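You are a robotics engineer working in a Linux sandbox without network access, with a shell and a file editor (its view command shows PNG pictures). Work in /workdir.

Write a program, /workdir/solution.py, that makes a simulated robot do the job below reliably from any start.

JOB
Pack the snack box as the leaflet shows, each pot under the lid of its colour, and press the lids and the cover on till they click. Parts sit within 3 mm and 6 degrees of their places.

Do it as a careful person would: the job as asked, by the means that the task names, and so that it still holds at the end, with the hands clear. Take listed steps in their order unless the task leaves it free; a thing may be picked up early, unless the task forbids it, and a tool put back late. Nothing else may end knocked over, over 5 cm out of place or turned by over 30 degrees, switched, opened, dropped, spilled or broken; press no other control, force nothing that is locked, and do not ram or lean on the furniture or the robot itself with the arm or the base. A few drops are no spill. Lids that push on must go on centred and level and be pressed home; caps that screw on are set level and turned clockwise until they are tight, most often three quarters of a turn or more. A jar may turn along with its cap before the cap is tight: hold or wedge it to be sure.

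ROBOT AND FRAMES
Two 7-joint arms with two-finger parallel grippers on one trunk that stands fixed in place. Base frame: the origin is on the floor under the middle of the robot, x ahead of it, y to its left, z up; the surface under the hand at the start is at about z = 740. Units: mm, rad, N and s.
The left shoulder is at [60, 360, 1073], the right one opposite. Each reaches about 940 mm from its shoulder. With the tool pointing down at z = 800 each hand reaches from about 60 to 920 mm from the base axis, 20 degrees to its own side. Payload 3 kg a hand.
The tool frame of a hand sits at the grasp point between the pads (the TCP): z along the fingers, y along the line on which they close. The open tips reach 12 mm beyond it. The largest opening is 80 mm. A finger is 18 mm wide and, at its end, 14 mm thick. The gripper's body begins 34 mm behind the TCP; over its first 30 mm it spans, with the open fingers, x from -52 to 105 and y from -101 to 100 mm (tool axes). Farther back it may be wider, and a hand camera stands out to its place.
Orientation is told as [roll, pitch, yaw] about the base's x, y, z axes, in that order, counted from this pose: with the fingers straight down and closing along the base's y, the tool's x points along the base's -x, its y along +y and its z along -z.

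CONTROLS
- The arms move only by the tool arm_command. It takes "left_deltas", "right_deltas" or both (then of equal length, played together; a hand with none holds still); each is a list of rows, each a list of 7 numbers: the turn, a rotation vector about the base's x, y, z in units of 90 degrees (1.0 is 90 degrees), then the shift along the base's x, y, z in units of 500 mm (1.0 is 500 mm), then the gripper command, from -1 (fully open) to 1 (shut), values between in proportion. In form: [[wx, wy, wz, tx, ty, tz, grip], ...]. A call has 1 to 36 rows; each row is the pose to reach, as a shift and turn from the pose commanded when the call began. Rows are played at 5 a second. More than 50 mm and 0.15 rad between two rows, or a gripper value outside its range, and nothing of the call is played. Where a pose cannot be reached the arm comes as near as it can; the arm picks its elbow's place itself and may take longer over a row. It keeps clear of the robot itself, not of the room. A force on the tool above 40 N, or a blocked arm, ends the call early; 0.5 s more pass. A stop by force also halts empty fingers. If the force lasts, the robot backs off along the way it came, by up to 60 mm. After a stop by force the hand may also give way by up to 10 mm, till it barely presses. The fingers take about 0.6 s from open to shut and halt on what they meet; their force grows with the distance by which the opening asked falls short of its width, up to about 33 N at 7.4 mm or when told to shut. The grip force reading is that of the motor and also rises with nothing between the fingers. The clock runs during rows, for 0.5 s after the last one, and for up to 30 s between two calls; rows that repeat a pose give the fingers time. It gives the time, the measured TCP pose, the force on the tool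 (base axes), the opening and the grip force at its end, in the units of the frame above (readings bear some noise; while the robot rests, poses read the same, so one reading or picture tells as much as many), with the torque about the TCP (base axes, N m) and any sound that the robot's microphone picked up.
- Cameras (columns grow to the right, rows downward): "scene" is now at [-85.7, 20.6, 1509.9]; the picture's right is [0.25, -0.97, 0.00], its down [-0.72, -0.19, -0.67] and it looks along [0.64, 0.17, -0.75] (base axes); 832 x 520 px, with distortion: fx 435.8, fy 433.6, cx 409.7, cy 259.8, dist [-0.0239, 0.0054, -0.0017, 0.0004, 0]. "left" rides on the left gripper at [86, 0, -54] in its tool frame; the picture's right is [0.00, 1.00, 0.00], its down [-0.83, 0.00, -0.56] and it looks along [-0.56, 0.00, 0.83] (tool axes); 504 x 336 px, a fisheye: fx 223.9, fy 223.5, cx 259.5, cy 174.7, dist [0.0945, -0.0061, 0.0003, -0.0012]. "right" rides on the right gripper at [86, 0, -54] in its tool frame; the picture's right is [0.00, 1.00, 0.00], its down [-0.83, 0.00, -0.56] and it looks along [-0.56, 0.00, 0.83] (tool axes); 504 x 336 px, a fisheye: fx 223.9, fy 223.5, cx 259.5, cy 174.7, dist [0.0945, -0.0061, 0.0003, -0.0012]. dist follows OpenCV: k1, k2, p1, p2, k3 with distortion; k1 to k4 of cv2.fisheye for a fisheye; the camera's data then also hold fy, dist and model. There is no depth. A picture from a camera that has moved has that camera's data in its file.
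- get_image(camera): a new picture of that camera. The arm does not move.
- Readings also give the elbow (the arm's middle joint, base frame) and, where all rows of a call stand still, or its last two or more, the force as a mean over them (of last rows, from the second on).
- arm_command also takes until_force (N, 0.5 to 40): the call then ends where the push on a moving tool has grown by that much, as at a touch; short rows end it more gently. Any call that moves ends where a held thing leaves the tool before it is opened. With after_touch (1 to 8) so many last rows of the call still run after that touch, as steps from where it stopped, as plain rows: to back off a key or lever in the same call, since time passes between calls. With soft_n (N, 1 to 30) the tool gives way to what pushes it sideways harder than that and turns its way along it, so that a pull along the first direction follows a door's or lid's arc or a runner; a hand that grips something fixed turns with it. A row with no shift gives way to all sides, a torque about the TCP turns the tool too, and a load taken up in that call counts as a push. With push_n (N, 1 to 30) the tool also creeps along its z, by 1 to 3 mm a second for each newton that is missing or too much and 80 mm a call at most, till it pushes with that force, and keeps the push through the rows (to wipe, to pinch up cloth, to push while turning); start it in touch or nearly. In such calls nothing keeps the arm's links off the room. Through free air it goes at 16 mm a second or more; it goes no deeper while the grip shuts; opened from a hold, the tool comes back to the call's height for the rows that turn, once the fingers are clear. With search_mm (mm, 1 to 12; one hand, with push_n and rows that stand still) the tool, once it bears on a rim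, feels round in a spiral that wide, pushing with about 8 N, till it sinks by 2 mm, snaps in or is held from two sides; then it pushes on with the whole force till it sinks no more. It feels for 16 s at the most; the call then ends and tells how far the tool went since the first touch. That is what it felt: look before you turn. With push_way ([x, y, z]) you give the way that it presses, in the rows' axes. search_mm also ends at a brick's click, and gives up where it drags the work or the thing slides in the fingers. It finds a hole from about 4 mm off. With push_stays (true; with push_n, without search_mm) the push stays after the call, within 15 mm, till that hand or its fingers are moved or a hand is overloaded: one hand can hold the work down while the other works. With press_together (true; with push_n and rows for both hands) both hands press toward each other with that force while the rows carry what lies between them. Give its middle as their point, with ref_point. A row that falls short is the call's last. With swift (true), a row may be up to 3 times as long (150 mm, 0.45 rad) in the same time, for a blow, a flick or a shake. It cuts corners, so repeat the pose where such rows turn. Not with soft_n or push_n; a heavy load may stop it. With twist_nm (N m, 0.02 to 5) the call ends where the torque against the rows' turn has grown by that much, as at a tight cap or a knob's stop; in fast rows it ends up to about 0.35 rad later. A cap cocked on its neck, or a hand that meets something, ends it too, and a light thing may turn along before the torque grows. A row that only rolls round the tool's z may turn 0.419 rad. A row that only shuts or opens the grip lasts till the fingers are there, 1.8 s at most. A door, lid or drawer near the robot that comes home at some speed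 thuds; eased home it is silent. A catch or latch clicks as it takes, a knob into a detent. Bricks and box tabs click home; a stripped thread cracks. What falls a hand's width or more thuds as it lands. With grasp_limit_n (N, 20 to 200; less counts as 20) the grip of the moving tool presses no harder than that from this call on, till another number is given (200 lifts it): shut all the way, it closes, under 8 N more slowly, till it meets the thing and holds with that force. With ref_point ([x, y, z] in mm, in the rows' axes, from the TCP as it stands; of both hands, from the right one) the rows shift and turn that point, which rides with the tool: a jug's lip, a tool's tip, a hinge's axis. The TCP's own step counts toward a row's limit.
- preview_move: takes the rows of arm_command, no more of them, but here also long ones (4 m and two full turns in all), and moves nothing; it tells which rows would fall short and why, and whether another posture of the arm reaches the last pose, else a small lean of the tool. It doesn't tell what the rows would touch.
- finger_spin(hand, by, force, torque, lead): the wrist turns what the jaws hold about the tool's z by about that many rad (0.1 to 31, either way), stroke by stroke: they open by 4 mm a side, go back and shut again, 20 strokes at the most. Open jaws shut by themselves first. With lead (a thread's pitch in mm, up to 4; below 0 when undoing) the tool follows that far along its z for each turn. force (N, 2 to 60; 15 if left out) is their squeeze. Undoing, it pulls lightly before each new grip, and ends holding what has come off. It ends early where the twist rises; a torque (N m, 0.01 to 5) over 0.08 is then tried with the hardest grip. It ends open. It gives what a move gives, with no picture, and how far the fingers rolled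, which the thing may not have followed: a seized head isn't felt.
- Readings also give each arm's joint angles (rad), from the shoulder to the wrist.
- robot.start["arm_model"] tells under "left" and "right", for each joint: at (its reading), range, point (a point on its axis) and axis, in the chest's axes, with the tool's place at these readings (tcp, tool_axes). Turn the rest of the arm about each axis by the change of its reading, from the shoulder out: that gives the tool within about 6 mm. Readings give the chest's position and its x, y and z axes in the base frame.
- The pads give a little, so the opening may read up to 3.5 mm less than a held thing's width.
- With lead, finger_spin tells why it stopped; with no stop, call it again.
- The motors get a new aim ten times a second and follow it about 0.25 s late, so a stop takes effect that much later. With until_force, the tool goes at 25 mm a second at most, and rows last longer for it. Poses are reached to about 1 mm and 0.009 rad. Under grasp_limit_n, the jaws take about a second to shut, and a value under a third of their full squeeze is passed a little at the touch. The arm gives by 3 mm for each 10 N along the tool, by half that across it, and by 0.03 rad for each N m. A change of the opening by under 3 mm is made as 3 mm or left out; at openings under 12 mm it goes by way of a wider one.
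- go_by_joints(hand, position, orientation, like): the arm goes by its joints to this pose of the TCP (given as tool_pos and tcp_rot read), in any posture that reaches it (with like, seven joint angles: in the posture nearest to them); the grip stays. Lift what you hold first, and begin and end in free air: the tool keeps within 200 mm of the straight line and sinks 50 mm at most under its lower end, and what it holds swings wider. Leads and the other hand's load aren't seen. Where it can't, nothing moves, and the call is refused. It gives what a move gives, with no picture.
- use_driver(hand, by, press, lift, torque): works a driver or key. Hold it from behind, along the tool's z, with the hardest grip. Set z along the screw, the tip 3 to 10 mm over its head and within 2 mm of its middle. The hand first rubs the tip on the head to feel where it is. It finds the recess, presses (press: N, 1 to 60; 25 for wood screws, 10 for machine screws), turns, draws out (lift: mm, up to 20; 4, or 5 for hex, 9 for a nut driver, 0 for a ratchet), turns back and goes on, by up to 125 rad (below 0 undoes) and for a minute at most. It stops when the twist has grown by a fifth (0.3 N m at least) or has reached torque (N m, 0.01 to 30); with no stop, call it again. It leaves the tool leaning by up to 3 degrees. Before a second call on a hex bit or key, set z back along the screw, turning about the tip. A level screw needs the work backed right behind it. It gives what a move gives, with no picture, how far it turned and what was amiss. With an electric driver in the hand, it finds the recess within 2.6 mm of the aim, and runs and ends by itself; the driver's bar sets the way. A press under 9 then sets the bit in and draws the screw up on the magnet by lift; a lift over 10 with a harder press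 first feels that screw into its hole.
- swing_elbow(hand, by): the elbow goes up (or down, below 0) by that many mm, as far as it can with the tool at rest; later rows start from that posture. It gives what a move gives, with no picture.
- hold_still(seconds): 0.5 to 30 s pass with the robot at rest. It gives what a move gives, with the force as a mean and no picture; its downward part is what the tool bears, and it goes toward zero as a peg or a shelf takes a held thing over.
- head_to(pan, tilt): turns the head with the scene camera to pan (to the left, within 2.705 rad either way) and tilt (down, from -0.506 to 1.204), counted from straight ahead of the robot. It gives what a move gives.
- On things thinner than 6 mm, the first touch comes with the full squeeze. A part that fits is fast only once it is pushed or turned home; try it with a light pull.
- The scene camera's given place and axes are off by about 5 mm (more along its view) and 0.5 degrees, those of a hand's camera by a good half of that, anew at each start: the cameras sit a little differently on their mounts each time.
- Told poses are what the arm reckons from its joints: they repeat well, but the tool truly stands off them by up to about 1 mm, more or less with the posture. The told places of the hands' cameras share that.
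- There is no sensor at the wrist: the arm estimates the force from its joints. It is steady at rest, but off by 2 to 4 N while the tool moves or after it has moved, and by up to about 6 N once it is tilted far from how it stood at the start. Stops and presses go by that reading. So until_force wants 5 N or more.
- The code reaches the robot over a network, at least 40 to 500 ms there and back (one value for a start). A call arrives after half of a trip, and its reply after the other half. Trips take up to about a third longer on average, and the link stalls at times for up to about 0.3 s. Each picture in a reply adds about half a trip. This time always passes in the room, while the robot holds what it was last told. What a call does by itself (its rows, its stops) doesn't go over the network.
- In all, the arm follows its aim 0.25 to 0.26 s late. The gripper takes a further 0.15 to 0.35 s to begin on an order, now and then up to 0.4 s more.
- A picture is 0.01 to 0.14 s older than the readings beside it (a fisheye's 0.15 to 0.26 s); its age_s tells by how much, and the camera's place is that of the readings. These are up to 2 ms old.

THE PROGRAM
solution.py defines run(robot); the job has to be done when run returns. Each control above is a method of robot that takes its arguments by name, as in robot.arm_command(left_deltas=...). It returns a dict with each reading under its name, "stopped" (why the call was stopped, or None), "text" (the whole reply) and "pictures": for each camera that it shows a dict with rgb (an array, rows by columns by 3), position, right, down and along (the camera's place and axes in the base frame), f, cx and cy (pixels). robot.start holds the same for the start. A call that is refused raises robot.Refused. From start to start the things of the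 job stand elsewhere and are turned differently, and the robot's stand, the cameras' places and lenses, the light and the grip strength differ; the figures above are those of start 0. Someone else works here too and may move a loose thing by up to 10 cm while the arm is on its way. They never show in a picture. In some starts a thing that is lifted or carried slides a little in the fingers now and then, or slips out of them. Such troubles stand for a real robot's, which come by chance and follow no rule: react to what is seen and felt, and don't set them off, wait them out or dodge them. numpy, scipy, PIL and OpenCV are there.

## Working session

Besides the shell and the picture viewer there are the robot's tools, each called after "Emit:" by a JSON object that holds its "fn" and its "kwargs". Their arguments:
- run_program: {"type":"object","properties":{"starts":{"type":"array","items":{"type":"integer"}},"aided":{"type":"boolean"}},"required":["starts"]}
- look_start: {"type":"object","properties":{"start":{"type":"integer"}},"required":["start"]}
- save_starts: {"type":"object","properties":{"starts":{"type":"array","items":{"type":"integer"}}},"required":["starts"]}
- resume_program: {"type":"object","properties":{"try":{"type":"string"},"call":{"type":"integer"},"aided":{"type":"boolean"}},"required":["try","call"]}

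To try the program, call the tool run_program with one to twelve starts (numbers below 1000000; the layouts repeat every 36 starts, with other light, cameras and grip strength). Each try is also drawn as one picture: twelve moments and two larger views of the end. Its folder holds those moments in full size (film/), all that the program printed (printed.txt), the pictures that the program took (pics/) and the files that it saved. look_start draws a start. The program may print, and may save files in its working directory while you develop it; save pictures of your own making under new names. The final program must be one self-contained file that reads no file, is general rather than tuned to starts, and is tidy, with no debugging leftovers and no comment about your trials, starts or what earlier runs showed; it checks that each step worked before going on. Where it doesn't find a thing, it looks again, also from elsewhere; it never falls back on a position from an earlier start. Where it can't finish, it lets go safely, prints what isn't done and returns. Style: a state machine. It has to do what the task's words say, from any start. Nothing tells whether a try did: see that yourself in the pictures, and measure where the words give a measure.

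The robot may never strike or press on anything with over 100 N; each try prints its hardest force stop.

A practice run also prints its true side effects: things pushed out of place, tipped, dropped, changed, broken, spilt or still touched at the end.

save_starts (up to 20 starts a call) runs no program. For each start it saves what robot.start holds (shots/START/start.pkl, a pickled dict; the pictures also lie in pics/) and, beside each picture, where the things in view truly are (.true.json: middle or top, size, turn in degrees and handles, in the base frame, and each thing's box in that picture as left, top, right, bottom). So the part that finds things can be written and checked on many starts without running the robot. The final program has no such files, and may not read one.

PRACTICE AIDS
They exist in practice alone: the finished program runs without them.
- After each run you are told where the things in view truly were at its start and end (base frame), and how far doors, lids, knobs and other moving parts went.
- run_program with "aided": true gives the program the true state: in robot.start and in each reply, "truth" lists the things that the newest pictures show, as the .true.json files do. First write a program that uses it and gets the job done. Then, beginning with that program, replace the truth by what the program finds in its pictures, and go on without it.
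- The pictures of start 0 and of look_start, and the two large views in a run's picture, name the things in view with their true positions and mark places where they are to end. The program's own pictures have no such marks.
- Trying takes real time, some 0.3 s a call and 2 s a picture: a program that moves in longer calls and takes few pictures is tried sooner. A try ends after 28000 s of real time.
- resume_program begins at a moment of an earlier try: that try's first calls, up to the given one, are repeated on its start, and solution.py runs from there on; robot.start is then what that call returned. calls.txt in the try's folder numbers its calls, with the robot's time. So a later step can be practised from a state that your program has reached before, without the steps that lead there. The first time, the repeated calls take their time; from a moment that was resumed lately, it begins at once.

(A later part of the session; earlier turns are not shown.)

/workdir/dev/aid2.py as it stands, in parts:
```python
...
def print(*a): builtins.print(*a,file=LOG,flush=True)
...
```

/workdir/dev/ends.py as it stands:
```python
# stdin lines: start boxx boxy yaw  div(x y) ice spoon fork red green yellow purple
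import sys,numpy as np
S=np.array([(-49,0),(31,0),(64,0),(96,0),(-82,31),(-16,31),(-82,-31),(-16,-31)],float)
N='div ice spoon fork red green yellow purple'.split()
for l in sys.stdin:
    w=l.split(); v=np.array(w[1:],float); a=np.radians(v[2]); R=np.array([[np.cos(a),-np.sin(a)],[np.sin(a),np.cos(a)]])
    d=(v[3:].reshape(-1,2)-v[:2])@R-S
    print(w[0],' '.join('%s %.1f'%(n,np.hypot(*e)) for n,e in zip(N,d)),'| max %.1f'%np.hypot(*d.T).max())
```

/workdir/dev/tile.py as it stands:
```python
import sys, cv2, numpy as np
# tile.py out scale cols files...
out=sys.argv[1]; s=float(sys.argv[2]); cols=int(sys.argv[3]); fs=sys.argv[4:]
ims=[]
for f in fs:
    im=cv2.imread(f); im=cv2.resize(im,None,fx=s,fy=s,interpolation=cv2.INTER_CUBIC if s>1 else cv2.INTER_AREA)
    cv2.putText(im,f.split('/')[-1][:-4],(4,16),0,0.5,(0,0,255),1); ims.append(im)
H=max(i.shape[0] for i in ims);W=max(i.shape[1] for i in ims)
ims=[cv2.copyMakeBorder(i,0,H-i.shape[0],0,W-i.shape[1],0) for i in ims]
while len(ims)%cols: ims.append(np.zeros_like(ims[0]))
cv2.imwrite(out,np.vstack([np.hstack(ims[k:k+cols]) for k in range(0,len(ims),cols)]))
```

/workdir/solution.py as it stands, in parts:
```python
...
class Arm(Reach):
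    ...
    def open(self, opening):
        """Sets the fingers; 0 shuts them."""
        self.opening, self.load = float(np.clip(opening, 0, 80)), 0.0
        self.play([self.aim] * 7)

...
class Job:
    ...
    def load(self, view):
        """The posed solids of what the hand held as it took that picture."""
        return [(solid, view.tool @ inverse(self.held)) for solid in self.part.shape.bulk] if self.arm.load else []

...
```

Emit:
{"fn": "run_program", "kwargs": {"starts": [156,157,158,159,160,161,162,163,164,165,166,173]}}

```text
start 156: the program ran to its end; ended at 1109 s after 490 calls; force stops 0; side effects: none; picture: runs/048_start156/film.png
truly, at the start (base frame, mm): teal snack box middle [512.0, 128.0, 757.0], turned 108.0 degrees; white divider middle [663.0, 24.0, 759.0], turned -102.0 degrees; yellow divider middle [706.0, 15.0, 759.0], turned -102.0 degrees; ice pack middle [747.0, 235.0, 763.0], turned -2.0 degrees; green toddler spoon middle [635.0, 448.0, 746.0], turned -24.0 degrees; orange toddler fork middle [824.0, 463.0, 746.0], turned 25.0 degrees; red snack pot middle [492.0, -56.0, 762.0], turned 103.0 degrees; green snack pot middle [753.0, -201.0, 762.0], turned 69.0 degrees; yellow snack pot middle [456.0, -144.0, 762.0], turned -141.0 degrees; purple snack pot middle [398.0, -253.0, 762.0], turned 120.0 degrees; red pot lid middle [706.0, -312.0, 745.0], turned -8.0 degrees; green pot lid middle [683.0, -116.0, 745.0], turned 2.0 degrees; yellow pot lid middle [885.0, -175.0, 745.0], turned 60.0 degrees; purple pot lid middle [561.0, -240.0, 745.0], turned 79.0 degrees; snack box cover middle [482.0, 425.0, 776.0], turned 75.0 degrees; small drainer middle [684.0, 20.0, 746.0], turned -102.0 degrees
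truly, at the end (base frame, mm): teal snack box middle [516.0, 125.0, 757.0], turned 108.0 degrees; white divider middle [530.0, 78.0, 759.0], turned -72.0 degrees; yellow divider middle [530.0, 78.0, 759.0], turned -162.0 degrees; ice pack middle [507.0, 154.0, 767.0], turned 107.0 degrees; green toddler spoon middle [496.0, 186.0, 774.0], turned 108.0 degrees; orange toddler fork middle [486.0, 216.0, 774.0], turned 107.0 degrees; red snack pot middle [511.0, 36.0, 766.0], turned 105.0 degrees; green snack pot middle [490.0, 99.0, 766.0], turned 103.0 degrees; yellow snack pot middle [569.0, 58.0, 766.0], turned -146.0 degrees; purple snack pot middle [550.0, 118.0, 766.0], turned -155.0 degrees; red pot lid middle [511.0, 36.0, 786.0], turned 9.0 degrees; green pot lid middle [490.0, 99.0, 786.0], turned 4.0 degrees; yellow pot lid middle [569.0, 58.0, 786.0], turned 70.0 degrees; purple pot lid middle [550.0, 118.0, 786.0], turned 164.0 degrees; snack box cover middle [516.0, 125.0, 795.0], turned 108.0 degrees
The box is packed and closed.

start 157: the program ran to its end; ended at 917 s after 435 calls; force stops 1, the hardest at 40 N; side effects: none; picture: runs/048_start157/film.png
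truly, at the start (base frame, mm): teal snack box middle [649.0, 12.0, 757.0], turned -87.0 degrees; white divider middle [779.0, 50.0, 759.0], turned -77.0 degrees; yellow divider middle [822.0, 60.0, 759.0], turned -77.0 degrees; ice pack middle [633.0, 223.0, 763.0], turned -105.0 degrees; green toddler spoon middle [901.0, 325.0, 746.0], turned -14.0 degrees; orange toddler fork middle [816.0, 301.0, 746.0], turned 179.0 degrees; red snack pot middle [516.0, 111.0, 762.0], turned 166.0 degrees; green snack pot middle [567.0, -219.0, 762.0], turned 130.0 degrees; yellow snack pot middle [515.0, -93.0, 762.0], turned 99.0 degrees; purple snack pot middle [803.0, -104.0, 762.0], turned 55.0 degrees; red pot lid middle [702.0, -231.0, 745.0], turned -159.0 degrees; green pot lid middle [417.0, -225.0, 745.0], turned -13.0 degrees; yellow pot lid middle [834.0, -344.0, 745.0], turned 162.0 degrees; purple pot lid middle [563.0, -421.0, 745.0], turned 68.0 degrees; snack box cover middle [645.0, 418.0, 776.0], turned 114.0 degrees; small drainer middle [801.0, 55.0, 746.0], turned -77.0 degrees
truly, at the end (base frame, mm): teal snack box middle [649.0, 11.0, 757.0], turned -87.0 degrees; white divider middle [647.0, 60.0, 759.0], turned -87.0 degrees; yellow divider middle [647.0, 60.0, 759.0], turned 3.0 degrees; ice pack middle [651.0, -21.0, 767.0], turned -87.0 degrees; green toddler spoon middle [652.0, -53.0, 774.0], turned -87.0 degrees; orange toddler fork middle [656.0, -86.0, 774.0], turned -87.0 degrees; red snack pot middle [676.0, 94.0, 766.0], turned 176.0 degrees; green snack pot middle [679.0, 29.0, 766.0], turned 159.0 degrees; yellow snack pot middle [615.0, 92.0, 766.0], turned 72.0 degrees; purple snack pot middle [617.0, 25.0, 766.0], turned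 42.0 degrees; red pot lid middle [676.0, 94.0, 786.0], turned -166.0 degrees; green pot lid middle [679.0, 29.0, 786.0], turned -26.0 degrees; yellow pot lid middle [615.0, 92.0, 786.0], turned -112.0 degrees; purple pot lid middle [617.0, 25.0, 786.0], turned 86.0 degrees; snack box cover middle [649.0, 11.0, 795.0], turned 93.0 degrees
The box is packed and closed.

start 158: the program ran to its end; ended at 1015 s after 444 calls; force stops 1, the hardest at 40 N; side effects: none; picture: runs/048_start158/film.png
truly, at the start (base frame, mm): teal snack box middle [468.0, -35.0, 757.0], turned -170.0 degrees; white divider middle [652.0, -125.0, 759.0], turned -68.0 degrees; yellow divider middle [693.0, -109.0, 759.0], turned -68.0 degrees; ice pack middle [735.0, 108.0, 763.0], turned 80.0 degrees; green toddler spoon middle [826.0, 222.0, 746.0], turned -12.0 degrees; orange toddler fork middle [791.0, 364.0, 746.0], turned -178.0 degrees; red snack pot middle [562.0, -187.0, 762.0], turned 70.0 degrees; green snack pot middle [689.0, 17.0, 762.0], turned 119.0 degrees; yellow snack pot middle [784.0, -43.0, 762.0], turned -153.0 degrees; purple snack pot middle [719.0, -475.0, 762.0], turned -136.0 degrees; red pot lid middle [812.0, -142.0, 745.0], turned -99.0 degrees; green pot lid middle [715.0, -268.0, 745.0], turned 85.0 degrees; yellow pot lid middle [828.0, -390.0, 745.0], turned -65.0 degrees; purple pot lid middle [699.0, -351.0, 745.0], turned 172.0 degrees; snack box cover middle [522.0, 160.0, 776.0], turned 12.0 degrees; small drainer middle [673.0, -117.0, 746.0], turned -68.0 degrees
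truly, at the end (base frame, mm): teal snack box middle [468.0, -34.0, 757.0], turned -170.0 degrees; white divider middle [516.0, -26.0, 759.0], turned -170.0 degrees; yellow divider middle [516.0, -26.0, 759.0], turned -80.0 degrees; ice pack middle [437.0, -40.0, 767.0], turned 10.0 degrees; green toddler spoon middle [404.0, -45.0, 774.0], turned -170.0 degrees; orange toddler fork middle [373.0, -51.0, 774.0], turned -171.0 degrees; red snack pot middle [553.0, -50.0, 766.0], turned 71.0 degrees; green snack pot middle [487.0, -63.0, 766.0], turned 60.0 degrees; yellow snack pot middle [543.0, 11.0, 766.0], turned -114.0 degrees; purple snack pot middle [478.0, 0.0, 766.0], turned -125.0 degrees; red pot lid middle [553.0, -50.0, 786.0], turned -75.0 degrees; green pot lid middle [487.0, -63.0, 786.0], turned -175.0 degrees; yellow pot lid middle [543.0, 11.0, 786.0], turned -47.0 degrees; purple pot lid middle [478.0, 0.0, 786.0], turned 175.0 degrees; snack box cover middle [468.0, -34.0, 795.0], turned -170.0 degrees
The box is packed and closed.

start 159: the program ran to its end; ended at 988 s after 415 calls; force stops 0; side effects: none; picture: runs/048_start159/film.png
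truly, at the start (base frame, mm): teal snack box middle [477.0, 80.0, 757.0], turned 6.0 degrees; white divider middle [692.0, 226.0, 759.0], turned -112.0 degrees; yellow divider middle [733.0, 210.0, 759.0], turned -112.0 degrees; ice pack middle [717.0, 325.0, 763.0], turned -97.0 degrees; green toddler spoon middle [808.0, 472.0, 746.0], turned 128.0 degrees; orange toddler fork middle [671.0, 439.0, 746.0], turned -143.0 degrees; red snack pot middle [696.0, -264.0, 762.0], turned 150.0 degrees; green snack pot middle [473.0, -66.0, 762.0], turned 97.0 degrees; yellow snack pot middle [678.0, -35.0, 762.0], turned 78.0 degrees; purple snack pot middle [388.0, -197.0, 762.0], turned -16.0 degrees; red pot lid middle [682.0, 65.0, 745.0], turned -119.0 degrees; green pot lid middle [541.0, -216.0, 745.0], turned 60.0 degrees; yellow pot lid middle [760.0, -373.0, 745.0], turned -1.0 degrees; purple pot lid middle [711.0, -168.0, 745.0], turned -123.0 degrees; snack box cover middle [503.0, 426.0, 776.0], turned 70.0 degrees; small drainer middle [713.0, 218.0, 746.0], turned -112.0 degrees
truly, at the end (base frame, mm): teal snack box middle [474.0, 80.0, 757.0], turned 5.0 degrees; white divider middle [425.0, 76.0, 759.0], turned 5.0 degrees; yellow divider middle [425.0, 77.0, 759.0], turned -85.0 degrees; ice pack middle [504.0, 82.0, 767.0], turned -175.0 degrees; green toddler spoon middle [538.0, 87.0, 774.0], turned 5.0 degrees; orange toddler fork middle [569.0, 90.0, 774.0], turned 5.0 degrees; red snack pot middle [389.0, 105.0, 766.0], turned -161.0 degrees; green snack pot middle [456.0, 110.0, 766.0], turned 162.0 degrees; yellow snack pot middle [394.0, 44.0, 766.0], turned 91.0 degrees; purple snack pot middle [460.0, 49.0, 766.0], turned -49.0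 degrees; red pot lid middle [389.0, 105.0, 786.0], turned -107.0 degrees; green pot lid middle [456.0, 110.0, 786.0], turned 148.0 degrees; yellow pot lid middle [394.0, 44.0, 786.0], turned 12.0 degrees; purple pot lid middle [460.0, 49.0, 786.0], turned -148.0 degrees; snack box cover middle [474.0, 80.0, 795.0], turned -175.0 degrees
The box is packed and closed.

start 160: the program ran to its end; ended at 956 s after 461 calls; force stops 0; side effects: none; picture: runs/048_start160/film.png
truly, at the start (base frame, mm): teal snack box middle [446.0, 47.0, 757.0], turned -42.0 degrees; white divider middle [708.0, 141.0, 759.0], turned -64.0 degrees; yellow divider middle [748.0, 160.0, 759.0], turned -64.0 degrees; ice pack middle [674.0, 331.0, 763.0], turned 66.0 degrees; green toddler spoon middle [677.0, 513.0, 746.0], turned 6.0 degrees; orange toddler fork middle [795.0, 446.0, 746.0], turned 179.0 degrees; red snack pot middle [669.0, -11.0, 762.0], turned 137.0 degrees; green snack pot middle [350.0, -150.0, 762.0], turned -1.0 degrees; yellow snack pot middle [413.0, -254.0, 762.0], turned -53.0 degrees; purple snack pot middle [751.0, -221.0, 762.0], turned -86.0 degrees; red pot lid middle [727.0, -336.0, 745.0], turned 113.0 degrees; green pot lid middle [554.0, -211.0, 745.0], turned -29.0 degrees; yellow pot lid middle [723.0, -129.0, 745.0], turned 151.0 degrees; purple pot lid middle [605.0, -310.0, 745.0], turned -163.0 degrees; snack box cover middle [522.0, 403.0, 776.0], turned -92.0 degrees; small drainer middle [728.0, 150.0, 746.0], turned -64.0 degrees
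truly, at the end (base frame, mm): teal snack box middle [445.0, 49.0, 757.0], turned -42.0 degrees; white divider middle [409.0, 82.0, 759.0], turned -42.0 degrees; yellow divider middle [409.0, 82.0, 759.0], turned -132.0 degrees; ice pack middle [468.0, 27.0, 767.0], turned -42.0 degrees; green toddler spoon middle [493.0, 6.0, 774.0], turned -42.0 degrees; orange toddler fork middle [517.0, -15.0, 774.0], turned -42.0 degrees; red snack pot middle [404.0, 126.0, 766.0], turned 111.0 degrees; green snack pot middle [453.0, 84.0, 766.0], turned 25.0 degrees; yellow snack pot middle [363.0, 81.0, 766.0], turned -20.0 degrees; purple snack pot middle [413.0, 36.0, 766.0], turned -45.0 degrees; red pot lid middle [404.0, 126.0, 786.0], turned 161.0 degrees; green pot lid middle [453.0, 84.0, 788.0], turned 11.0 degrees; yellow pot lid middle [363.0, 81.0, 786.0], turned 176.0 degrees; purple pot lid middle [413.0, 36.0, 786.0], turned -38.0 degrees; snack box cover middle [445.0, 49.0, 795.0], turned -42.0 degrees
The box is packed and closed.

start 161: the program ran to its end; ended at 925 s after 437 calls; force stops 0; side effects: none; picture: runs/048_start161/film.png
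truly, at the start (base frame, mm): teal snack box middle [459.0, 129.0, 757.0], turned -153.0 degrees; white divider middle [691.0, 37.0, 759.0], turned -69.0 degrees; yellow divider middle [732.0, 53.0, 759.0], turned -69.0 degrees; ice pack middle [923.0, 385.0, 763.0], turned -118.0 degrees; green toddler spoon middle [673.0, 310.0, 746.0], turned -10.0 degrees; orange toddler fork middle [888.0, 507.0, 746.0], turned 64.0 degrees; red snack pot middle [648.0, -285.0, 762.0], turned -64.0 degrees; green snack pot middle [456.0, -213.0, 762.0], turned 70.0 degrees; yellow snack pot middle [742.0, 160.0, 762.0], turned -172.0 degrees; purple snack pot middle [572.0, -163.0, 762.0], turned -79.0 degrees; red pot lid middle [904.0, -261.0, 745.0], turned 52.0 degrees; green pot lid middle [567.0, -36.0, 745.0], turned 159.0 degrees; yellow pot lid middle [414.0, -104.0, 745.0], turned 7.0 degrees; purple pot lid middle [696.0, -143.0, 745.0], turned 140.0 degrees; snack box cover middle [494.0, 413.0, 776.0], turned -61.0 degrees; small drainer middle [711.0, 45.0, 746.0], turned -69.0 degrees
truly, at the end (base frame, mm): teal snack box middle [459.0, 128.0, 757.0], turned -153.0 degrees; white divider middle [503.0, 150.0, 759.0], turned -153.0 degrees; yellow divider middle [503.0, 150.0, 759.0], turned -63.0 degrees; ice pack middle [432.0, 114.0, 767.0], turned -153.0 degrees; green toddler spoon middle [402.0, 98.0, 774.0], turned -153.0 degrees; orange toddler fork middle [373.0, 85.0, 774.0], turned -153.0 degrees; red snack pot middle [546.0, 137.0, 766.0], turned 1.0 degrees; green snack pot middle [488.0, 109.0, 766.0], turned 67.0 degrees; yellow snack pot middle [519.0, 193.0, 766.0], turned -146.0 degrees; purple snack pot middle [460.0, 164.0, 766.0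], turned -82.0 degrees; red pot lid middle [546.0, 137.0, 786.0], turned 79.0 degrees; green pot lid middle [488.0, 109.0, 786.0], turned 147.0 degrees; yellow pot lid middle [519.0, 193.0, 786.0], turned 3.0 degrees; purple pot lid middle [460.0, 164.0, 786.0], turned 138.0 degrees; snack box cover middle [459.0, 128.0, 795.0], turned -153.0 degrees
The box is packed and closed.

start 162: the program ran to its end; ended at 931 s after 444 calls; force stops 0; side effects: none; picture: runs/048_start162/film.png
truly, at the start (base frame, mm): teal snack box middle [607.0, 204.0, 757.0], turned -94.0 degrees; white divider middle [739.0, 201.0, 759.0], turned -84.0 degrees; yellow divider middle [783.0, 205.0, 759.0], turned -84.0 degrees; ice pack middle [802.0, 484.0, 763.0], turned -111.0 degrees; green toddler spoon middle [764.0, 348.0, 746.0], turned -67.0 degrees; orange toddler fork middle [734.0, 609.0, 746.0], turned 33.0 degrees; red snack pot middle [513.0, -4.0, 762.0], turned -105.0 degrees; green snack pot middle [458.0, 80.0, 762.0], turned 112.0 degrees; yellow snack pot middle [463.0, 206.0, 762.0], turned -67.0 degrees; purple snack pot middle [696.0, 10.0, 762.0], turned -127.0 degrees; red pot lid middle [697.0, -139.0, 745.0], turned 13.0 degrees; green pot lid middle [787.0, 39.0, 745.0], turned -116.0 degrees; yellow pot lid middle [790.0, -178.0, 745.0], turned 12.0 degrees; purple pot lid middle [428.0, -118.0, 745.0], turned 27.0 degrees; snack box cover middle [494.0, 459.0, 776.0], turned -16.0 degrees; small drainer middle [761.0, 203.0, 746.0], turned -84.0 degrees
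truly, at the end (base frame, mm): teal snack box middle [608.0, 204.0, 757.0], turned -94.0 degrees; white divider middle [611.0, 252.0, 759.0], turned -94.0 degrees; yellow divider middle [611.0, 253.0, 759.0], turned 176.0 degrees; ice pack middle [606.0, 172.0, 767.0], turned -94.0 degrees; green toddler spoon middle [604.0, 139.0, 774.0], turned -94.0 degrees; orange toddler fork middle [600.0, 107.0, 774.0], turned -95.0 degrees; red snack pot middle [646.0, 282.0, 766.0], turned -57.0 degrees; green snack pot middle [640.0, 216.0, 766.0], turned 122.0 degrees; yellow snack pot middle [584.0, 286.0, 766.0], turned -57.0 degrees; purple snack pot middle [577.0, 224.0, 766.0], turned -109.0 degrees; red pot lid middle [646.0, 282.0, 786.0], turned 46.0 degrees; green pot lid middle [640.0, 216.0, 786.0], turned 145.0 degrees; yellow pot lid middle [584.0, 286.0, 786.0], turned 52.0 degrees; purple pot lid middle [577.0, 224.0, 786.0], turned 67.0 degrees; snack box cover middle [608.0, 204.0, 795.0], turned -94.0 degrees
The box is packed and closed.

start 163: the program ran to its end; ended at 937 s after 411 calls; force stops 0; side effects: none; picture: runs/048_start163/film.png
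truly, at the start (base frame, mm): teal snack box middle [534.0, 47.0, 757.0], turned 124.0 degrees; white divider middle [743.0, 20.0, 759.0], turned -78.0 degrees; yellow divider middle [786.0, 29.0, 759.0], turned -78.0 degrees; ice pack middle [744.0, 195.0, 763.0], turned 109.0 degrees; green toddler spoon middle [652.0, 327.0, 746.0], turned -3.0 degrees; orange toddler fork middle [862.0, 434.0, 746.0], turned -63.0 degrees; red snack pot middle [429.0, -237.0, 762.0], turned 71.0 degrees; green snack pot middle [456.0, -151.0, 762.0], turned 71.0 degrees; yellow snack pot middle [615.0, -244.0, 762.0], turned 130.0 degrees; purple snack pot middle [717.0, -202.0, 762.0], turned -28.0 degrees; red pot lid middle [629.0, -430.0, 745.0], turned 132.0 degrees; green pot lid middle [726.0, -112.0, 745.0], turned 106.0 degrees; yellow pot lid middle [591.0, -147.0, 745.0], turned 34.0 degrees; purple pot lid middle [623.0, -334.0, 745.0], turned 1.0 degrees; snack box cover middle [462.0, 376.0, 776.0], turned -57.0 degrees; small drainer middle [764.0, 25.0, 746.0], turned -78.0 degrees
truly, at the end (base frame, mm): teal snack box middle [534.0, 47.0, 757.0], turned 124.0 degrees; white divider middle [561.0, 6.0, 759.0], turned -56.0 degrees; yellow divider middle [561.0, 6.0, 759.0], turned -146.0 degrees; ice pack middle [516.0, 72.0, 767.0], turned -56.0 degrees; green toddler spoon middle [499.0, 100.0, 774.0], turned 124.0 degrees; orange toddler fork middle [481.0, 126.0, 774.0], turned 125.0 degrees; red snack pot middle [555.0, -38.0, 766.0], turned 74.0 degrees; green snack pot middle [517.0, 17.0, 766.0], turned 83.0 degrees; yellow snack pot middle [606.0, -4.0, 766.0], turned 136.0 degrees; purple snack pot middle [568.0, 50.0, 766.0], turned 77.0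 degrees; red pot lid middle [555.0, -38.0, 786.0], turned 167.0 degrees; green pot lid middle [517.0, 17.0, 786.0], turned 125.0 degrees; yellow pot lid middle [606.0, -4.0, 786.0], turned 46.0 degrees; purple pot lid middle [568.0, 50.0, 786.0], turned 118.0 degrees; snack box cover middle [534.0, 47.0, 795.0], turned -56.0 degrees
The box is packed and closed.

start 164: the program ran to its end; ended at 983 s after 401 calls; force stops 0; side effects: none; picture: runs/048_start164/film.png
truly, at the start (base frame, mm): teal snack box middle [511.0, 184.0, 757.0], turned 170.0 degrees; white divider middle [685.0, 203.0, 759.0], turned -72.0 degrees; yellow divider middle [727.0, 217.0, 759.0], turned -72.0 degrees; ice pack middle [703.0, 364.0, 763.0], turned 5.0 degrees; green toddler spoon middle [705.0, 567.0, 746.0], turned 9.0 degrees; orange toddler fork middle [807.0, 534.0, 746.0], turned -129.0 degrees; red snack pot middle [429.0, 15.0, 762.0], turned 34.0 degrees; green snack pot middle [468.0, -113.0, 762.0], turned -1.0 degrees; yellow snack pot middle [546.0, -4.0, 762.0], turned -9.0 degrees; purple snack pot middle [622.0, -243.0, 762.0], turned -178.0 degrees; red pot lid middle [855.0, -221.0, 745.0], turned -100.0 degrees; green pot lid middle [762.0, 62.0, 745.0], turned 174.0 degrees; yellow pot lid middle [672.0, -74.0, 745.0], turned 74.0 degrees; purple pot lid middle [737.0, -169.0, 745.0], turned 74.0 degrees; snack box cover middle [529.0, 487.0, 776.0], turned -19.0 degrees; small drainer middle [706.0, 210.0, 746.0], turned -72.0 degrees
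truly, at the end (base frame, mm): teal snack box middle [516.0, 185.0, 757.0], turned 170.0 degrees; white divider middle [564.0, 176.0, 759.0], turned -10.0 degrees; yellow divider middle [564.0, 176.0, 759.0], turned -100.0 degrees; ice pack middle [485.0, 190.0, 767.0], turned -10.0 degrees; green toddler spoon middle [453.0, 195.0, 774.0], turned 170.0 degrees; orange toddler fork middle [421.0, 201.0, 774.0], turned 170.0 degrees; red snack pot middle [591.0, 140.0, 766.0], turned 53.0 degrees; green snack pot middle [526.0, 151.0, 766.0], turned 56.0 degrees; yellow snack pot middle [603.0, 200.0, 766.0], turned 4.0 degrees; purple snack pot middle [539.0, 212.0, 766.0], turned 149.0 degrees; red pot lid middle [591.0, 140.0, 786.0], turned -46.0 degrees; green pot lid middle [526.0, 151.0, 786.0], turned 179.0 degrees; yellow pot lid middle [603.0, 200.0, 786.0], turned 94.0 degrees; purple pot lid middle [539.0, 212.0, 786.0], turned 42.0 degrees; snack box cover middle [516.0, 185.0, 795.0], turned -10.0 degrees
The box is packed and closed.

start 165: the program ran to its end; ended at 1097 s after 536 calls; force stops 1, the hardest at 44 N; side effects: none; picture: runs/048_start165/film.png
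truly, at the start (base frame, mm): teal snack box middle [652.0, 0.0, 757.0], turned -89.0 degrees; white divider middle [782.0, 62.0, 759.0], turned -106.0 degrees; yellow divider middle [824.0, 50.0, 759.0], turned -106.0 degrees; ice pack middle [481.0, 72.0, 763.0], turned -16.0 degrees; green toddler spoon middle [740.0, 429.0, 746.0], turned -8.0 degrees; orange toddler fork middle [802.0, 236.0, 746.0], turned -157.0 degrees; red snack pot middle [824.0, -60.0, 762.0], turned -72.0 degrees; green snack pot middle [611.0, -272.0, 762.0], turned -92.0 degrees; yellow snack pot middle [934.0, -222.0, 762.0], turned -96.0 degrees; purple snack pot middle [427.0, -63.0, 762.0], turned -109.0 degrees; red pot lid middle [718.0, -410.0, 745.0], turned 19.0 degrees; green pot lid middle [783.0, -150.0, 745.0], turned -100.0 degrees; yellow pot lid middle [520.0, -58.0, 745.0], turned -73.0 degrees; purple pot lid middle [529.0, -406.0, 745.0], turned 78.0 degrees; snack box cover middle [605.0, 292.0, 776.0], turned 75.0 degrees; small drainer middle [803.0, 56.0, 746.0], turned -106.0 degrees
truly, at the end (base frame, mm): teal snack box middle [653.0, 3.0, 757.0], turned -89.0 degrees; white divider middle [652.0, 51.0, 759.0], turned -89.0 degrees; yellow divider middle [652.0, 51.0, 759.0], turned 1.0 degrees; ice pack middle [655.0, -28.0, 767.0], turned 91.0 degrees; green toddler spoon middle [653.0, -61.0, 774.0], turned -89.0 degrees; orange toddler fork middle [656.0, -94.0, 774.0], turned -89.0 degrees; red snack pot middle [683.0, 86.0, 766.0], turned -102.0 degrees; green snack pot middle [684.0, 18.0, 766.0], turned -61.0 degrees; yellow snack pot middle [621.0, 84.0, 766.0], turned -126.0 degrees; purple snack pot middle [622.0, 18.0, 766.0], turned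 -137.0 degrees; red pot lid middle [683.0, 86.0, 786.0], turned 27.0 degrees; green pot lid middle [684.0, 18.0, 786.0], turned -108.0 degrees; yellow pot lid middle [621.0, 84.0, 786.0], turned -102.0 degrees; purple pot lid middle [622.0, 18.0, 786.0], turned 170.0 degrees; snack box cover middle [653.0, 3.0, 795.0], turned 91.0 degrees
The box is packed and closed.

start 166: the program ran to its end; ended at 983 s after 498 calls; force stops 1, the hardest at 45 N; side effects: none; picture: runs/048_start166/film.png
truly, at the start (base frame, mm): teal snack box middle [448.0, 168.0, 757.0], turned 81.0 degrees; white divider middle [631.0, 270.0, 759.0], turned -76.0 degrees; yellow divider middle [674.0, 280.0, 759.0], turned -76.0 degrees; ice pack middle [702.0, 416.0, 763.0], turned 175.0 degrees; green toddler spoon middle [811.0, 419.0, 746.0], turned 1.0 degrees; orange toddler fork middle [769.0, 555.0, 746.0], turned -141.0 degrees; red snack pot middle [519.0, -25.0, 762.0], turned -4.0 degrees; green snack pot middle [522.0, -158.0, 762.0], turned 29.0 degrees; yellow snack pot middle [611.0, -31.0, 762.0], turned 92.0 degrees; purple snack pot middle [839.0, -186.0, 762.0], turned 110.0 degrees; red pot lid middle [754.0, 97.0, 745.0], turned 160.0 degrees; green pot lid middle [628.0, 77.0, 745.0], turned -139.0 degrees; yellow pot lid middle [743.0, -76.0, 745.0], turned -5.0 degrees; purple pot lid middle [579.0, -262.0, 745.0], turned -116.0 degrees; snack box cover middle [483.0, 483.0, 776.0], turned 94.0 degrees; small drainer middle [652.0, 275.0, 746.0], turned -76.0 degrees
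truly, at the end (base frame, mm): teal snack box middle [449.0, 166.0, 757.0], turned 81.0 degrees; white divider middle [441.0, 118.0, 759.0], turned -99.0 degrees; yellow divider middle [440.0, 118.0, 759.0], turned -9.0 degrees; ice pack middle [453.0, 197.0, 767.0], turned -99.0 degrees; green toddler spoon middle [460.0, 228.0, 774.0], turned 81.0 degrees; orange toddler fork middle [465.0, 261.0, 774.0], turned -100.0 degrees; red snack pot middle [406.0, 89.0, 766.0], turned 2.0 degrees; green snack pot middle [415.0, 153.0, 766.0], turned 47.0 degrees; yellow snack pot middle [467.0, 79.0, 766.0], turned 135.0 degrees; purple snack pot middle [475.0, 144.0, 766.0], turned -153.0 degrees; red pot lid middle [406.0, 89.0, 786.0], turned -175.0 degrees; green pot lid middle [415.0, 153.0, 786.0], turned 159.0 degrees; yellow pot lid middle [467.0, 79.0, 786.0], turned 50.0 degrees; purple pot lid middle [475.0, 144.0, 786.0], turned -30.0 degrees; snack box cover middle [449.0, 166.0, 795.0], turned 81.0 degrees; small drainer middle [651.0, 275.0, 746.0], turned -77.0 degrees
The box is packed and closed.

start 173: the program ran to its end; ended at 804 s after 384 calls; force stops 0; side effects: none; picture: runs/048_start173/film.png
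truly, at the start (base frame, mm): teal snack box middle [603.0, 48.0, 757.0], turned -90.0 degrees; white divider middle [729.0, 6.0, 759.0], turned -92.0 degrees; yellow divider middle [773.0, 5.0, 759.0], turned -92.0 degrees; ice pack middle [724.0, 244.0, 763.0], turned 4.0 degrees; green toddler spoon middle [801.0, 216.0, 746.0], turned -176.0 degrees; orange toddler fork middle [834.0, 390.0, 746.0], turned -30.0 degrees; red snack pot middle [470.0, -88.0, 762.0], turned -2.0 degrees; green snack pot middle [440.0, -379.0, 762.0], turned 172.0 degrees; yellow snack pot middle [766.0, -129.0, 762.0], turned -96.0 degrees; purple snack pot middle [755.0, -251.0, 762.0], turned -5.0 degrees; red pot lid middle [547.0, -358.0, 745.0], turned -61.0 degrees; green pot lid middle [658.0, -136.0, 745.0], turned 55.0 degrees; yellow pot lid middle [573.0, -125.0, 745.0], turned -94.0 degrees; purple pot lid middle [547.0, -243.0, 745.0], turned -78.0 degrees; snack box cover middle [619.0, 356.0, 776.0], turned 91.0 degrees; small drainer middle [751.0, 6.0, 746.0], turned -92.0 degrees
truly, at the end (base frame, mm): teal snack box middle [604.0, 46.0, 757.0], turned -90.0 degrees; white divider middle [604.0, 95.0, 759.0], turned -90.0 degrees; yellow divider middle [604.0, 95.0, 759.0], turned 0.0 degrees; ice pack middle [604.0, 15.0, 767.0], turned 90.0 degrees; green toddler spoon middle [604.0, -17.0, 774.0], turned -90.0 degrees; orange toddler fork middle [604.0, -50.0, 774.0], turned -90.0 degrees; red snack pot middle [634.0, 129.0, 766.0], turned 4.0 degrees; green snack pot middle [634.0, 63.0, 766.0], turned -143.0 degrees; yellow snack pot middle [573.0, 130.0, 766.0], turned -102.0 degrees; purple snack pot middle [572.0, 63.0, 766.0], turned -5.0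 degrees; red pot lid middle [634.0, 129.0, 786.0], turned 30.0 degrees; green pot lid middle [634.0, 63.0, 786.0], turned 116.0 degrees; yellow pot lid middle [573.0, 130.0, 786.0], turned -117.0 degrees; purple pot lid middle [572.0, 63.0, 786.0], turned -11.0 degrees; snack box cover middle [604.0, 46.0, 795.0], turned 90.0 degrees
The box is packed and closed.
```

```bash
cd /workdir; cmp solution.py dev/solution_048.py && echo same; python3 dev/ends.py <<'E'
156 516 125 108 530 78 507 154 496 186 486 216 511 36 490 99 569 58 550 118
157 649 11 -87 647 60 651 -21 652 -53 656 -86 676 94 679 29 615 92 617 25
158 468 -34 -170 516 -26 437 -40 404 -45 373 -51 553 -50 487 -63 543 11 478 0
159 474 80 5 425 76 504 82 538 87 569 90 389 105 456 110 394 44 460 49
160 445 49 -42 409 82 468 27 493 6 517 -15 404 126 453 84 363 81 413 36
161 459 128 -153 503 150 432 114 402 98 373 85 546 137 488 109 519 193 460 164
162 608 204 -94 611 252 606 172 604 139 600 107 646 282 640 216 584 286 577 224
163 534 47 124 561 6 516 72 499 100 481 126 555 -38 517 17 606 -4 568 50
164 516 185 170 564 176 485 190 453 195 421 201 591 140 526 151 603 200 539 212
165 653 3 -89 652 51 655 -28 653 -61 656 -94 683 86 684 18 621 84 622 18
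166 449 166 81 441 118 453 197 460 228 465 261 406 89 415 153 467 79 475 144
173 604 46 -90 604 95 604 15 604 -17 604 -50 634 129 634 63 573 130 572 63
E
ls runs/048_start166 runs/048_start166/film; ls runs/048_start166/pics/*.png | sed 's/.*\///' | tr '\n' ' '
```

```text
same
156 div 1.2 ice 0.8 spoon 0.3 fork 0.5 red 1.7 green 1.9 yellow 2.3 purple 1.4 | max 2.3
157 div 0.6 ice 1.1 spoon 0.4 fork 2.3 red 0.6 green 0.4 yellow 1.4 purple 0.4 | max 2.3
158 div 0.6 ice 0.8 spoon 1.0 fork 0.6 red 1.2 green 2.5 yellow 0.4 purple 0.8 | max 2.5
159 div 0.3 ice 1.1 spoon 1.4 fork 1.8 red 1.4 green 0.8 yellow 2.3 purple 1.5 | max 2.3
160 div 0.5 ice 1.3 spoon 0.5 fork 0.7 red 1.2 green 1.5 yellow 0.4 purple 0.9 | max 1.5
161 div 0.4 ice 0.6 spoon 0.9 fork 0.7 red 0.6 green 1.5 yellow 1.0 purple 1.4 | max 1.5
162 div 1.0 ice 1.1 spoon 1.2 fork 1.8 red 2.1 green 1.8 yellow 2.3 purple 2.2 | max 2.3
163 div 0.6 ice 1.0 spoon 0.8 fork 0.9 red 0.9 green 0.6 yellow 0.6 purple 1.3 | max 1.3
164 div 0.6 ice 0.6 spoon 1.1 fork 0.8 red 0.4 green 0.8 yellow 1.6 purple 2.0 | max 2.0
165 div 1.0 ice 1.5 spoon 1.1 fork 1.7 red 0.6 green 1.6 yellow 0.6 purple 0.5 | max 1.7
166 div 0.5 ice 0.9 spoon 1.6 fork 1.0 red 1.0 green 2.2 yellow 1.2 purple 2.5 | max 2.5
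173 div 0.0 ice 0.0 spoon 1.0 fork 0.0 red 1.4 green 1.4 yellow 2.0 purple 1.4 | max 2.0
runs/048_start166:
calls.txt
film
film.png
pics
printed.txt
solution.py

runs/048_start166/film:
00_0s.png
01_42s.png
02_70s.png
03_119s.png
04_172s.png
05_246s.png
06_308s.png
07_432s.png
08_595s.png
09_778s.png
10_863s.png
11_983s.png
000_left.png 000_right.png 000_scene.png 007_right.png 009_right.png 012_right.png 014_right.png 017_right.png 019_right.png 022_right.png 024_right.png 027_right.png 029_right.png 033_left.png 036_left.png 038_left.png 041_left.png 043_left.png 046_left.png 048_left.png 051_left.png 053_left.png 056_left.png 059_left.png 062_left.png 069_left.png 080_left.png 083_left.png 085_left.png 089_left.png 095_left.png 106_left.png 108_left.png 110_left.png 114_left.png 120_left.png 127_left.png 129_left.png 132_left.png 135_left.png 141_left.png 147_left.png 150_left.png 152_left.png 155_left.png 164_left.png 166_left.png 169_left.png 173_left.png 176_left.png 178_left.png 180_left.png 182_left.png 185_left.png 187_left.png 190_left.png 197_left.png 208_left.png 210_left.png 214_right.png 217_right.png 222_right.png 229_right.png 231_right.png 234_right.png 237_right.png 242_right.png 249_right.png 251_right.png 253_right.png 256_right.png 262_right.png 268_right.png 270_right.png 273_right.png 276_right.png 281_right.png 288_right.png 290_right.png 293_left.png 296_left.png 302_left.png 318_left.png 320_left.png 322_left.png 325_left.png 330_left.png 344_left.png 346_left.png 349_right.png 353_right.png 358_right.png 374_right.png 376_right.png 379_left.png 382_left.png 392_left.png 394_left.png 397_right.png 400_right.png 405_right.png 426_right.png 428_right.png 431_left.png 437_left.png 440_left.png 445_left.png 462_left.png 464_left.png 466_left.png 469_left.png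 478_left.png 480_left.png 482_left.png 486_left.png 495_left.png 497_left.png 499_left.png 501_left.png 503_left.png 505_left.png 513_left.png 515_left.png 517_left.png 519_left.png 521_left.png 523_left.png 526_left.png 529_left.png 534_left.png 548_left.png 550_left.png 
```

View /workdir/runs/048_start166/film.png

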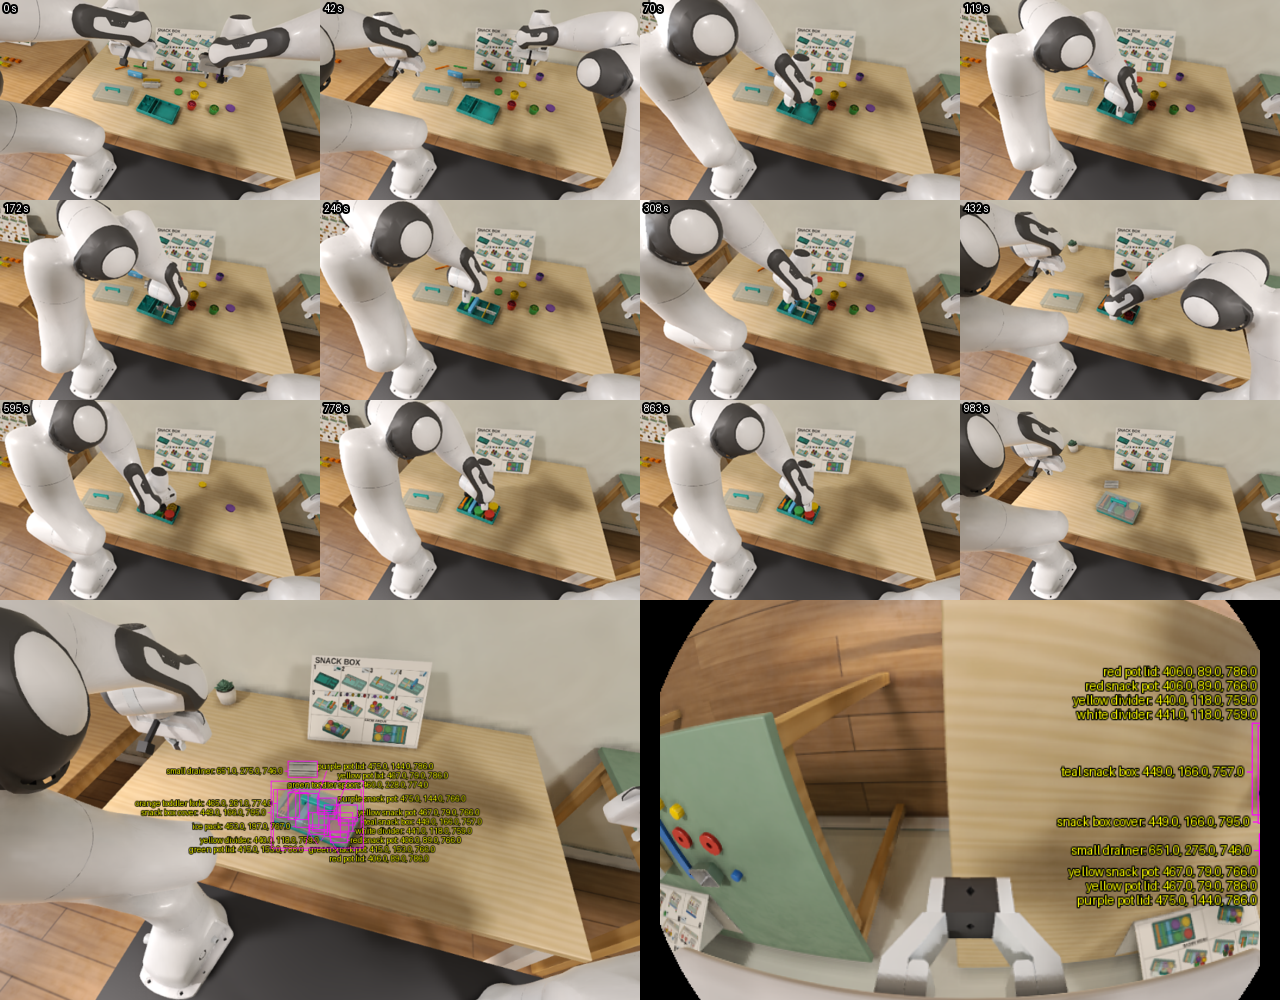

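```bash
cd /workdir/runs/048_start166/pics; python3 /workdir/dev/tile.py /tmp/t.png 1.0 3 164_left.png 166_left.png 169_left.png 173_left.png 176_left.png 180_left.png 187_left.png 208_left.png 521_left.png
```

```text
(no output)
```

View /tmp/t.png

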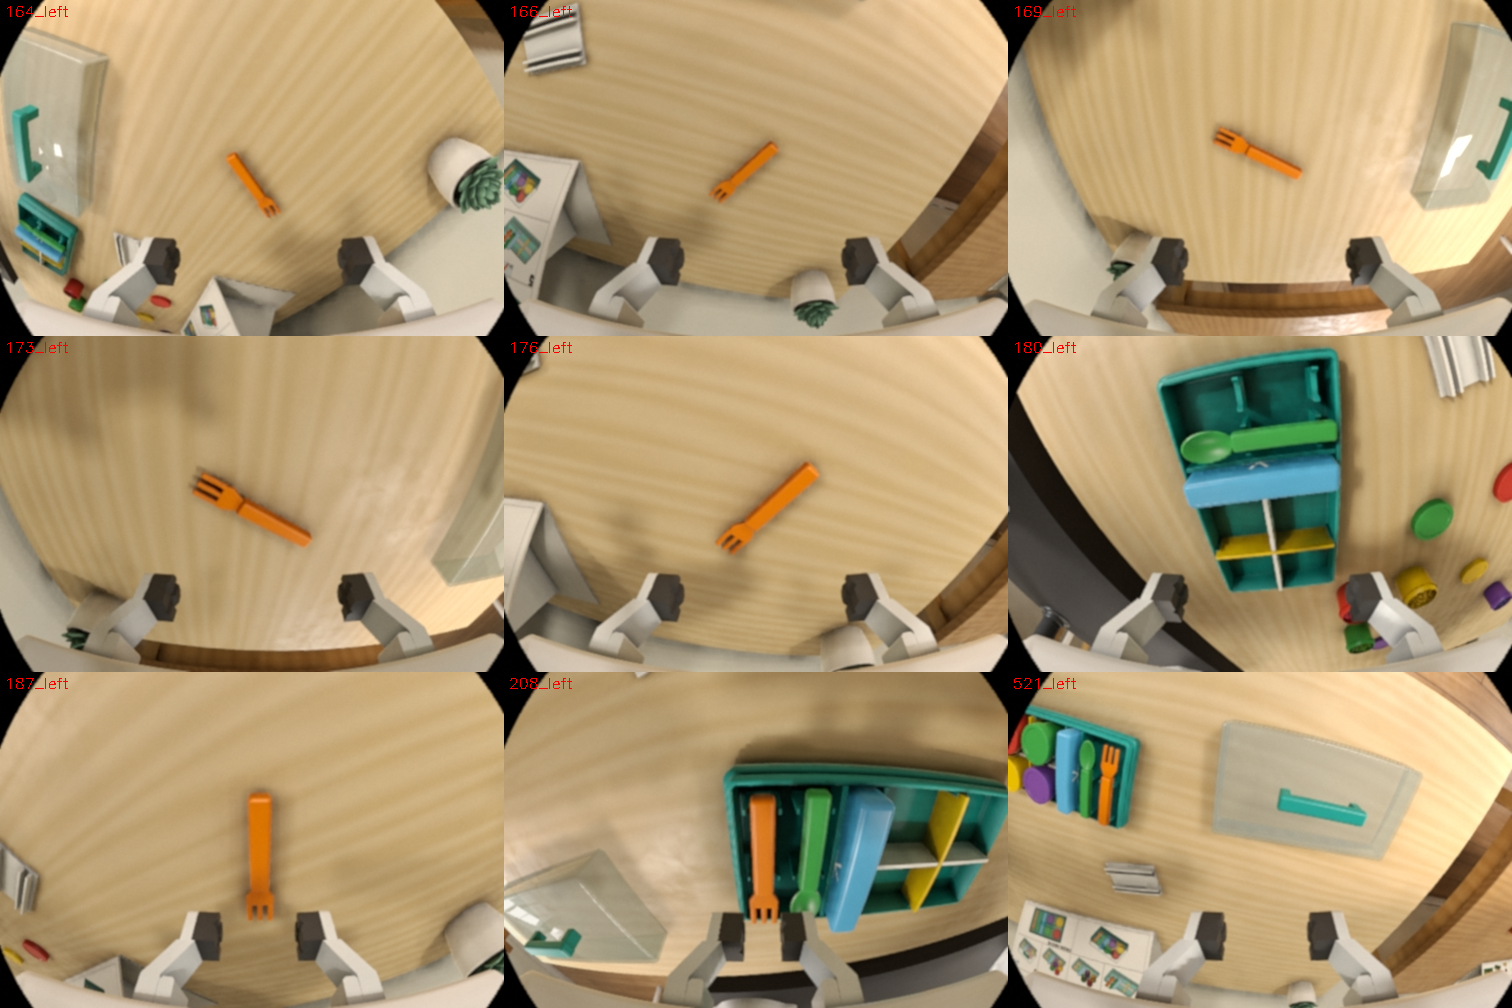

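```bash
cd /workdir; python3 - <<'E'
import json,glob
for d in sorted(glob.glob('runs/048_start*'))+['runs/043_start153','runs/044_start153']:
    hits=[]
    for f in sorted(glob.glob(d+'/pics/*.json')):
        if 'scene' in f or 'true' in f: continue
        j=json.load(open(f)); n=int(f.split('/')[-1].split('_')[0])
        if n>60 and abs(j['position'][2]-978)<0.9 and abs(j['along'][2]+0.826)<0.01: hits.append(n)
    groups=[n for i,n in enumerate(hits) if i==0 or n-hits[i-1]>12]
    print(d.split('/')[-1],'searches after a drop at pictures',groups,'|',open(d+'/printed.txt').read().strip()[:60].replace('\n',' / '))
E
cmp solution.py runs/048_start166/solution.py && echo "final file = tested file"
```

```text
048_start156 searches after a drop at pictures [219] | The box is packed and closed.
048_start157 searches after a drop at pictures [] | The box is packed and closed.
048_start158 searches after a drop at pictures [] | The box is packed and closed.
048_start159 searches after a drop at pictures [352] | The box is packed and closed.
048_start160 searches after a drop at pictures [] | The box is packed and closed.
048_start161 searches after a drop at pictures [] | The box is packed and closed.
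048_start162 searches after a drop at pictures [] | The box is packed and closed.
048_start163 searches after a drop at pictures [102] | The box is packed and closed.
048_start164 searches after a drop at pictures [] | The box is packed and closed.
048_start165 searches after a drop at pictures [] | The box is packed and closed.
048_start166 searches after a drop at pictures [] | The box is packed and closed.
048_start173 searches after a drop at pictures [] | The box is packed and closed.
043_start153 searches after a drop at pictures [311, 346, 393] | Giving up: the purple pot can't be found / Not in place: purpl
044_start153 searches after a drop at pictures [230, 299] | The box is packed and closed.
final file = tested file
```

```bash
cd /workdir/runs/048_start166/pics; for n in 152 155 164 166 169 173 513 515 517 519 521 523 526; do python3 -c "
import json;j=json.load(open('${n}_left.json'));print($n,j['position'])"; done; python3 /workdir/dev/tile.py /tmp/t.png 0.8 4 152_left.png 155_left.png 505_left.png 513_left.png 515_left.png 517_left.png 519_left.png 523_left.png
```

```text
152 [706.1, 634.4, 869.6]
155 [704.9, 632.6, 809.6]
164 [679.0, 695.3, 979.0]
166 [613.5, 523.8, 979.0]
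169 [760.3, 414.8, 979.0]
173 [775.2, 434.2, 903.3]
513 [427.6, 332.1, 895.3]
515 [389.4, 235.5, 895.1]
517 [478.1, 567.8, 925.0]
519 [405.5, 611.6, 1022.6]
521 [338.3, 440.7, 1022.6]
523 [485.5, 330.0, 1022.2]
526 [405.2, 610.2, 924.6]
```

View /tmp/t.png

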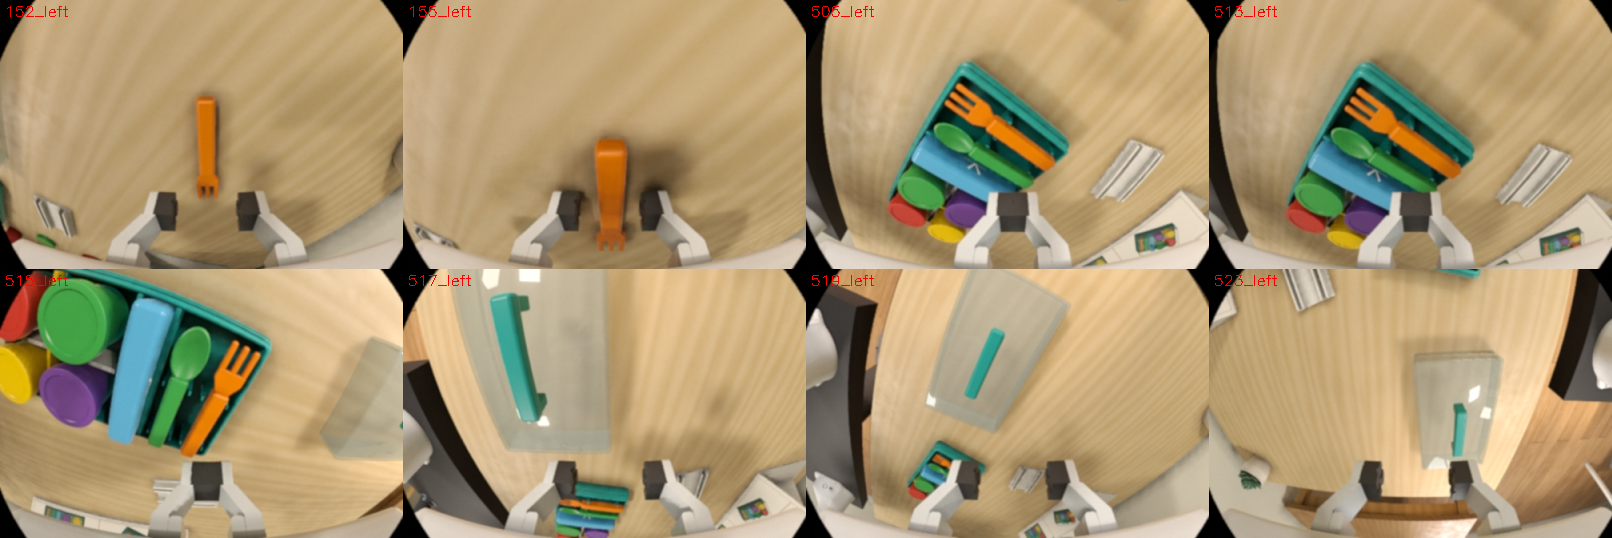

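```bash
cd /workdir; python3 - <<'E'
import json,glob
for d in sorted(glob.glob('runs/048_start*')):
    hits=[]
    for f in sorted(glob.glob(d+'/pics/*.json')):
        if 'scene' in f or 'true' in f: continue
        j=json.load(open(f)); n=int(f.split('/')[-1].split('_')[0])
        if n>60 and abs(j['position'][2]-978)<3 : hits.append((n,j['position'][2]))
    print(d.split('/')[-1],[h for i,h in enumerate(hits) if i==0 or h[0]-hits[i-1][0]>12])
E
```

```text
048_start156 [(219, 978.7)]
048_start157 []
048_start158 []
048_start159 [(352, 978.6)]
048_start160 []
048_start161 []
048_start162 []
048_start163 [(102, 977.9)]
048_start164 []
048_start165 []
048_start166 [(164, 979.0)]
048_start173 []
```

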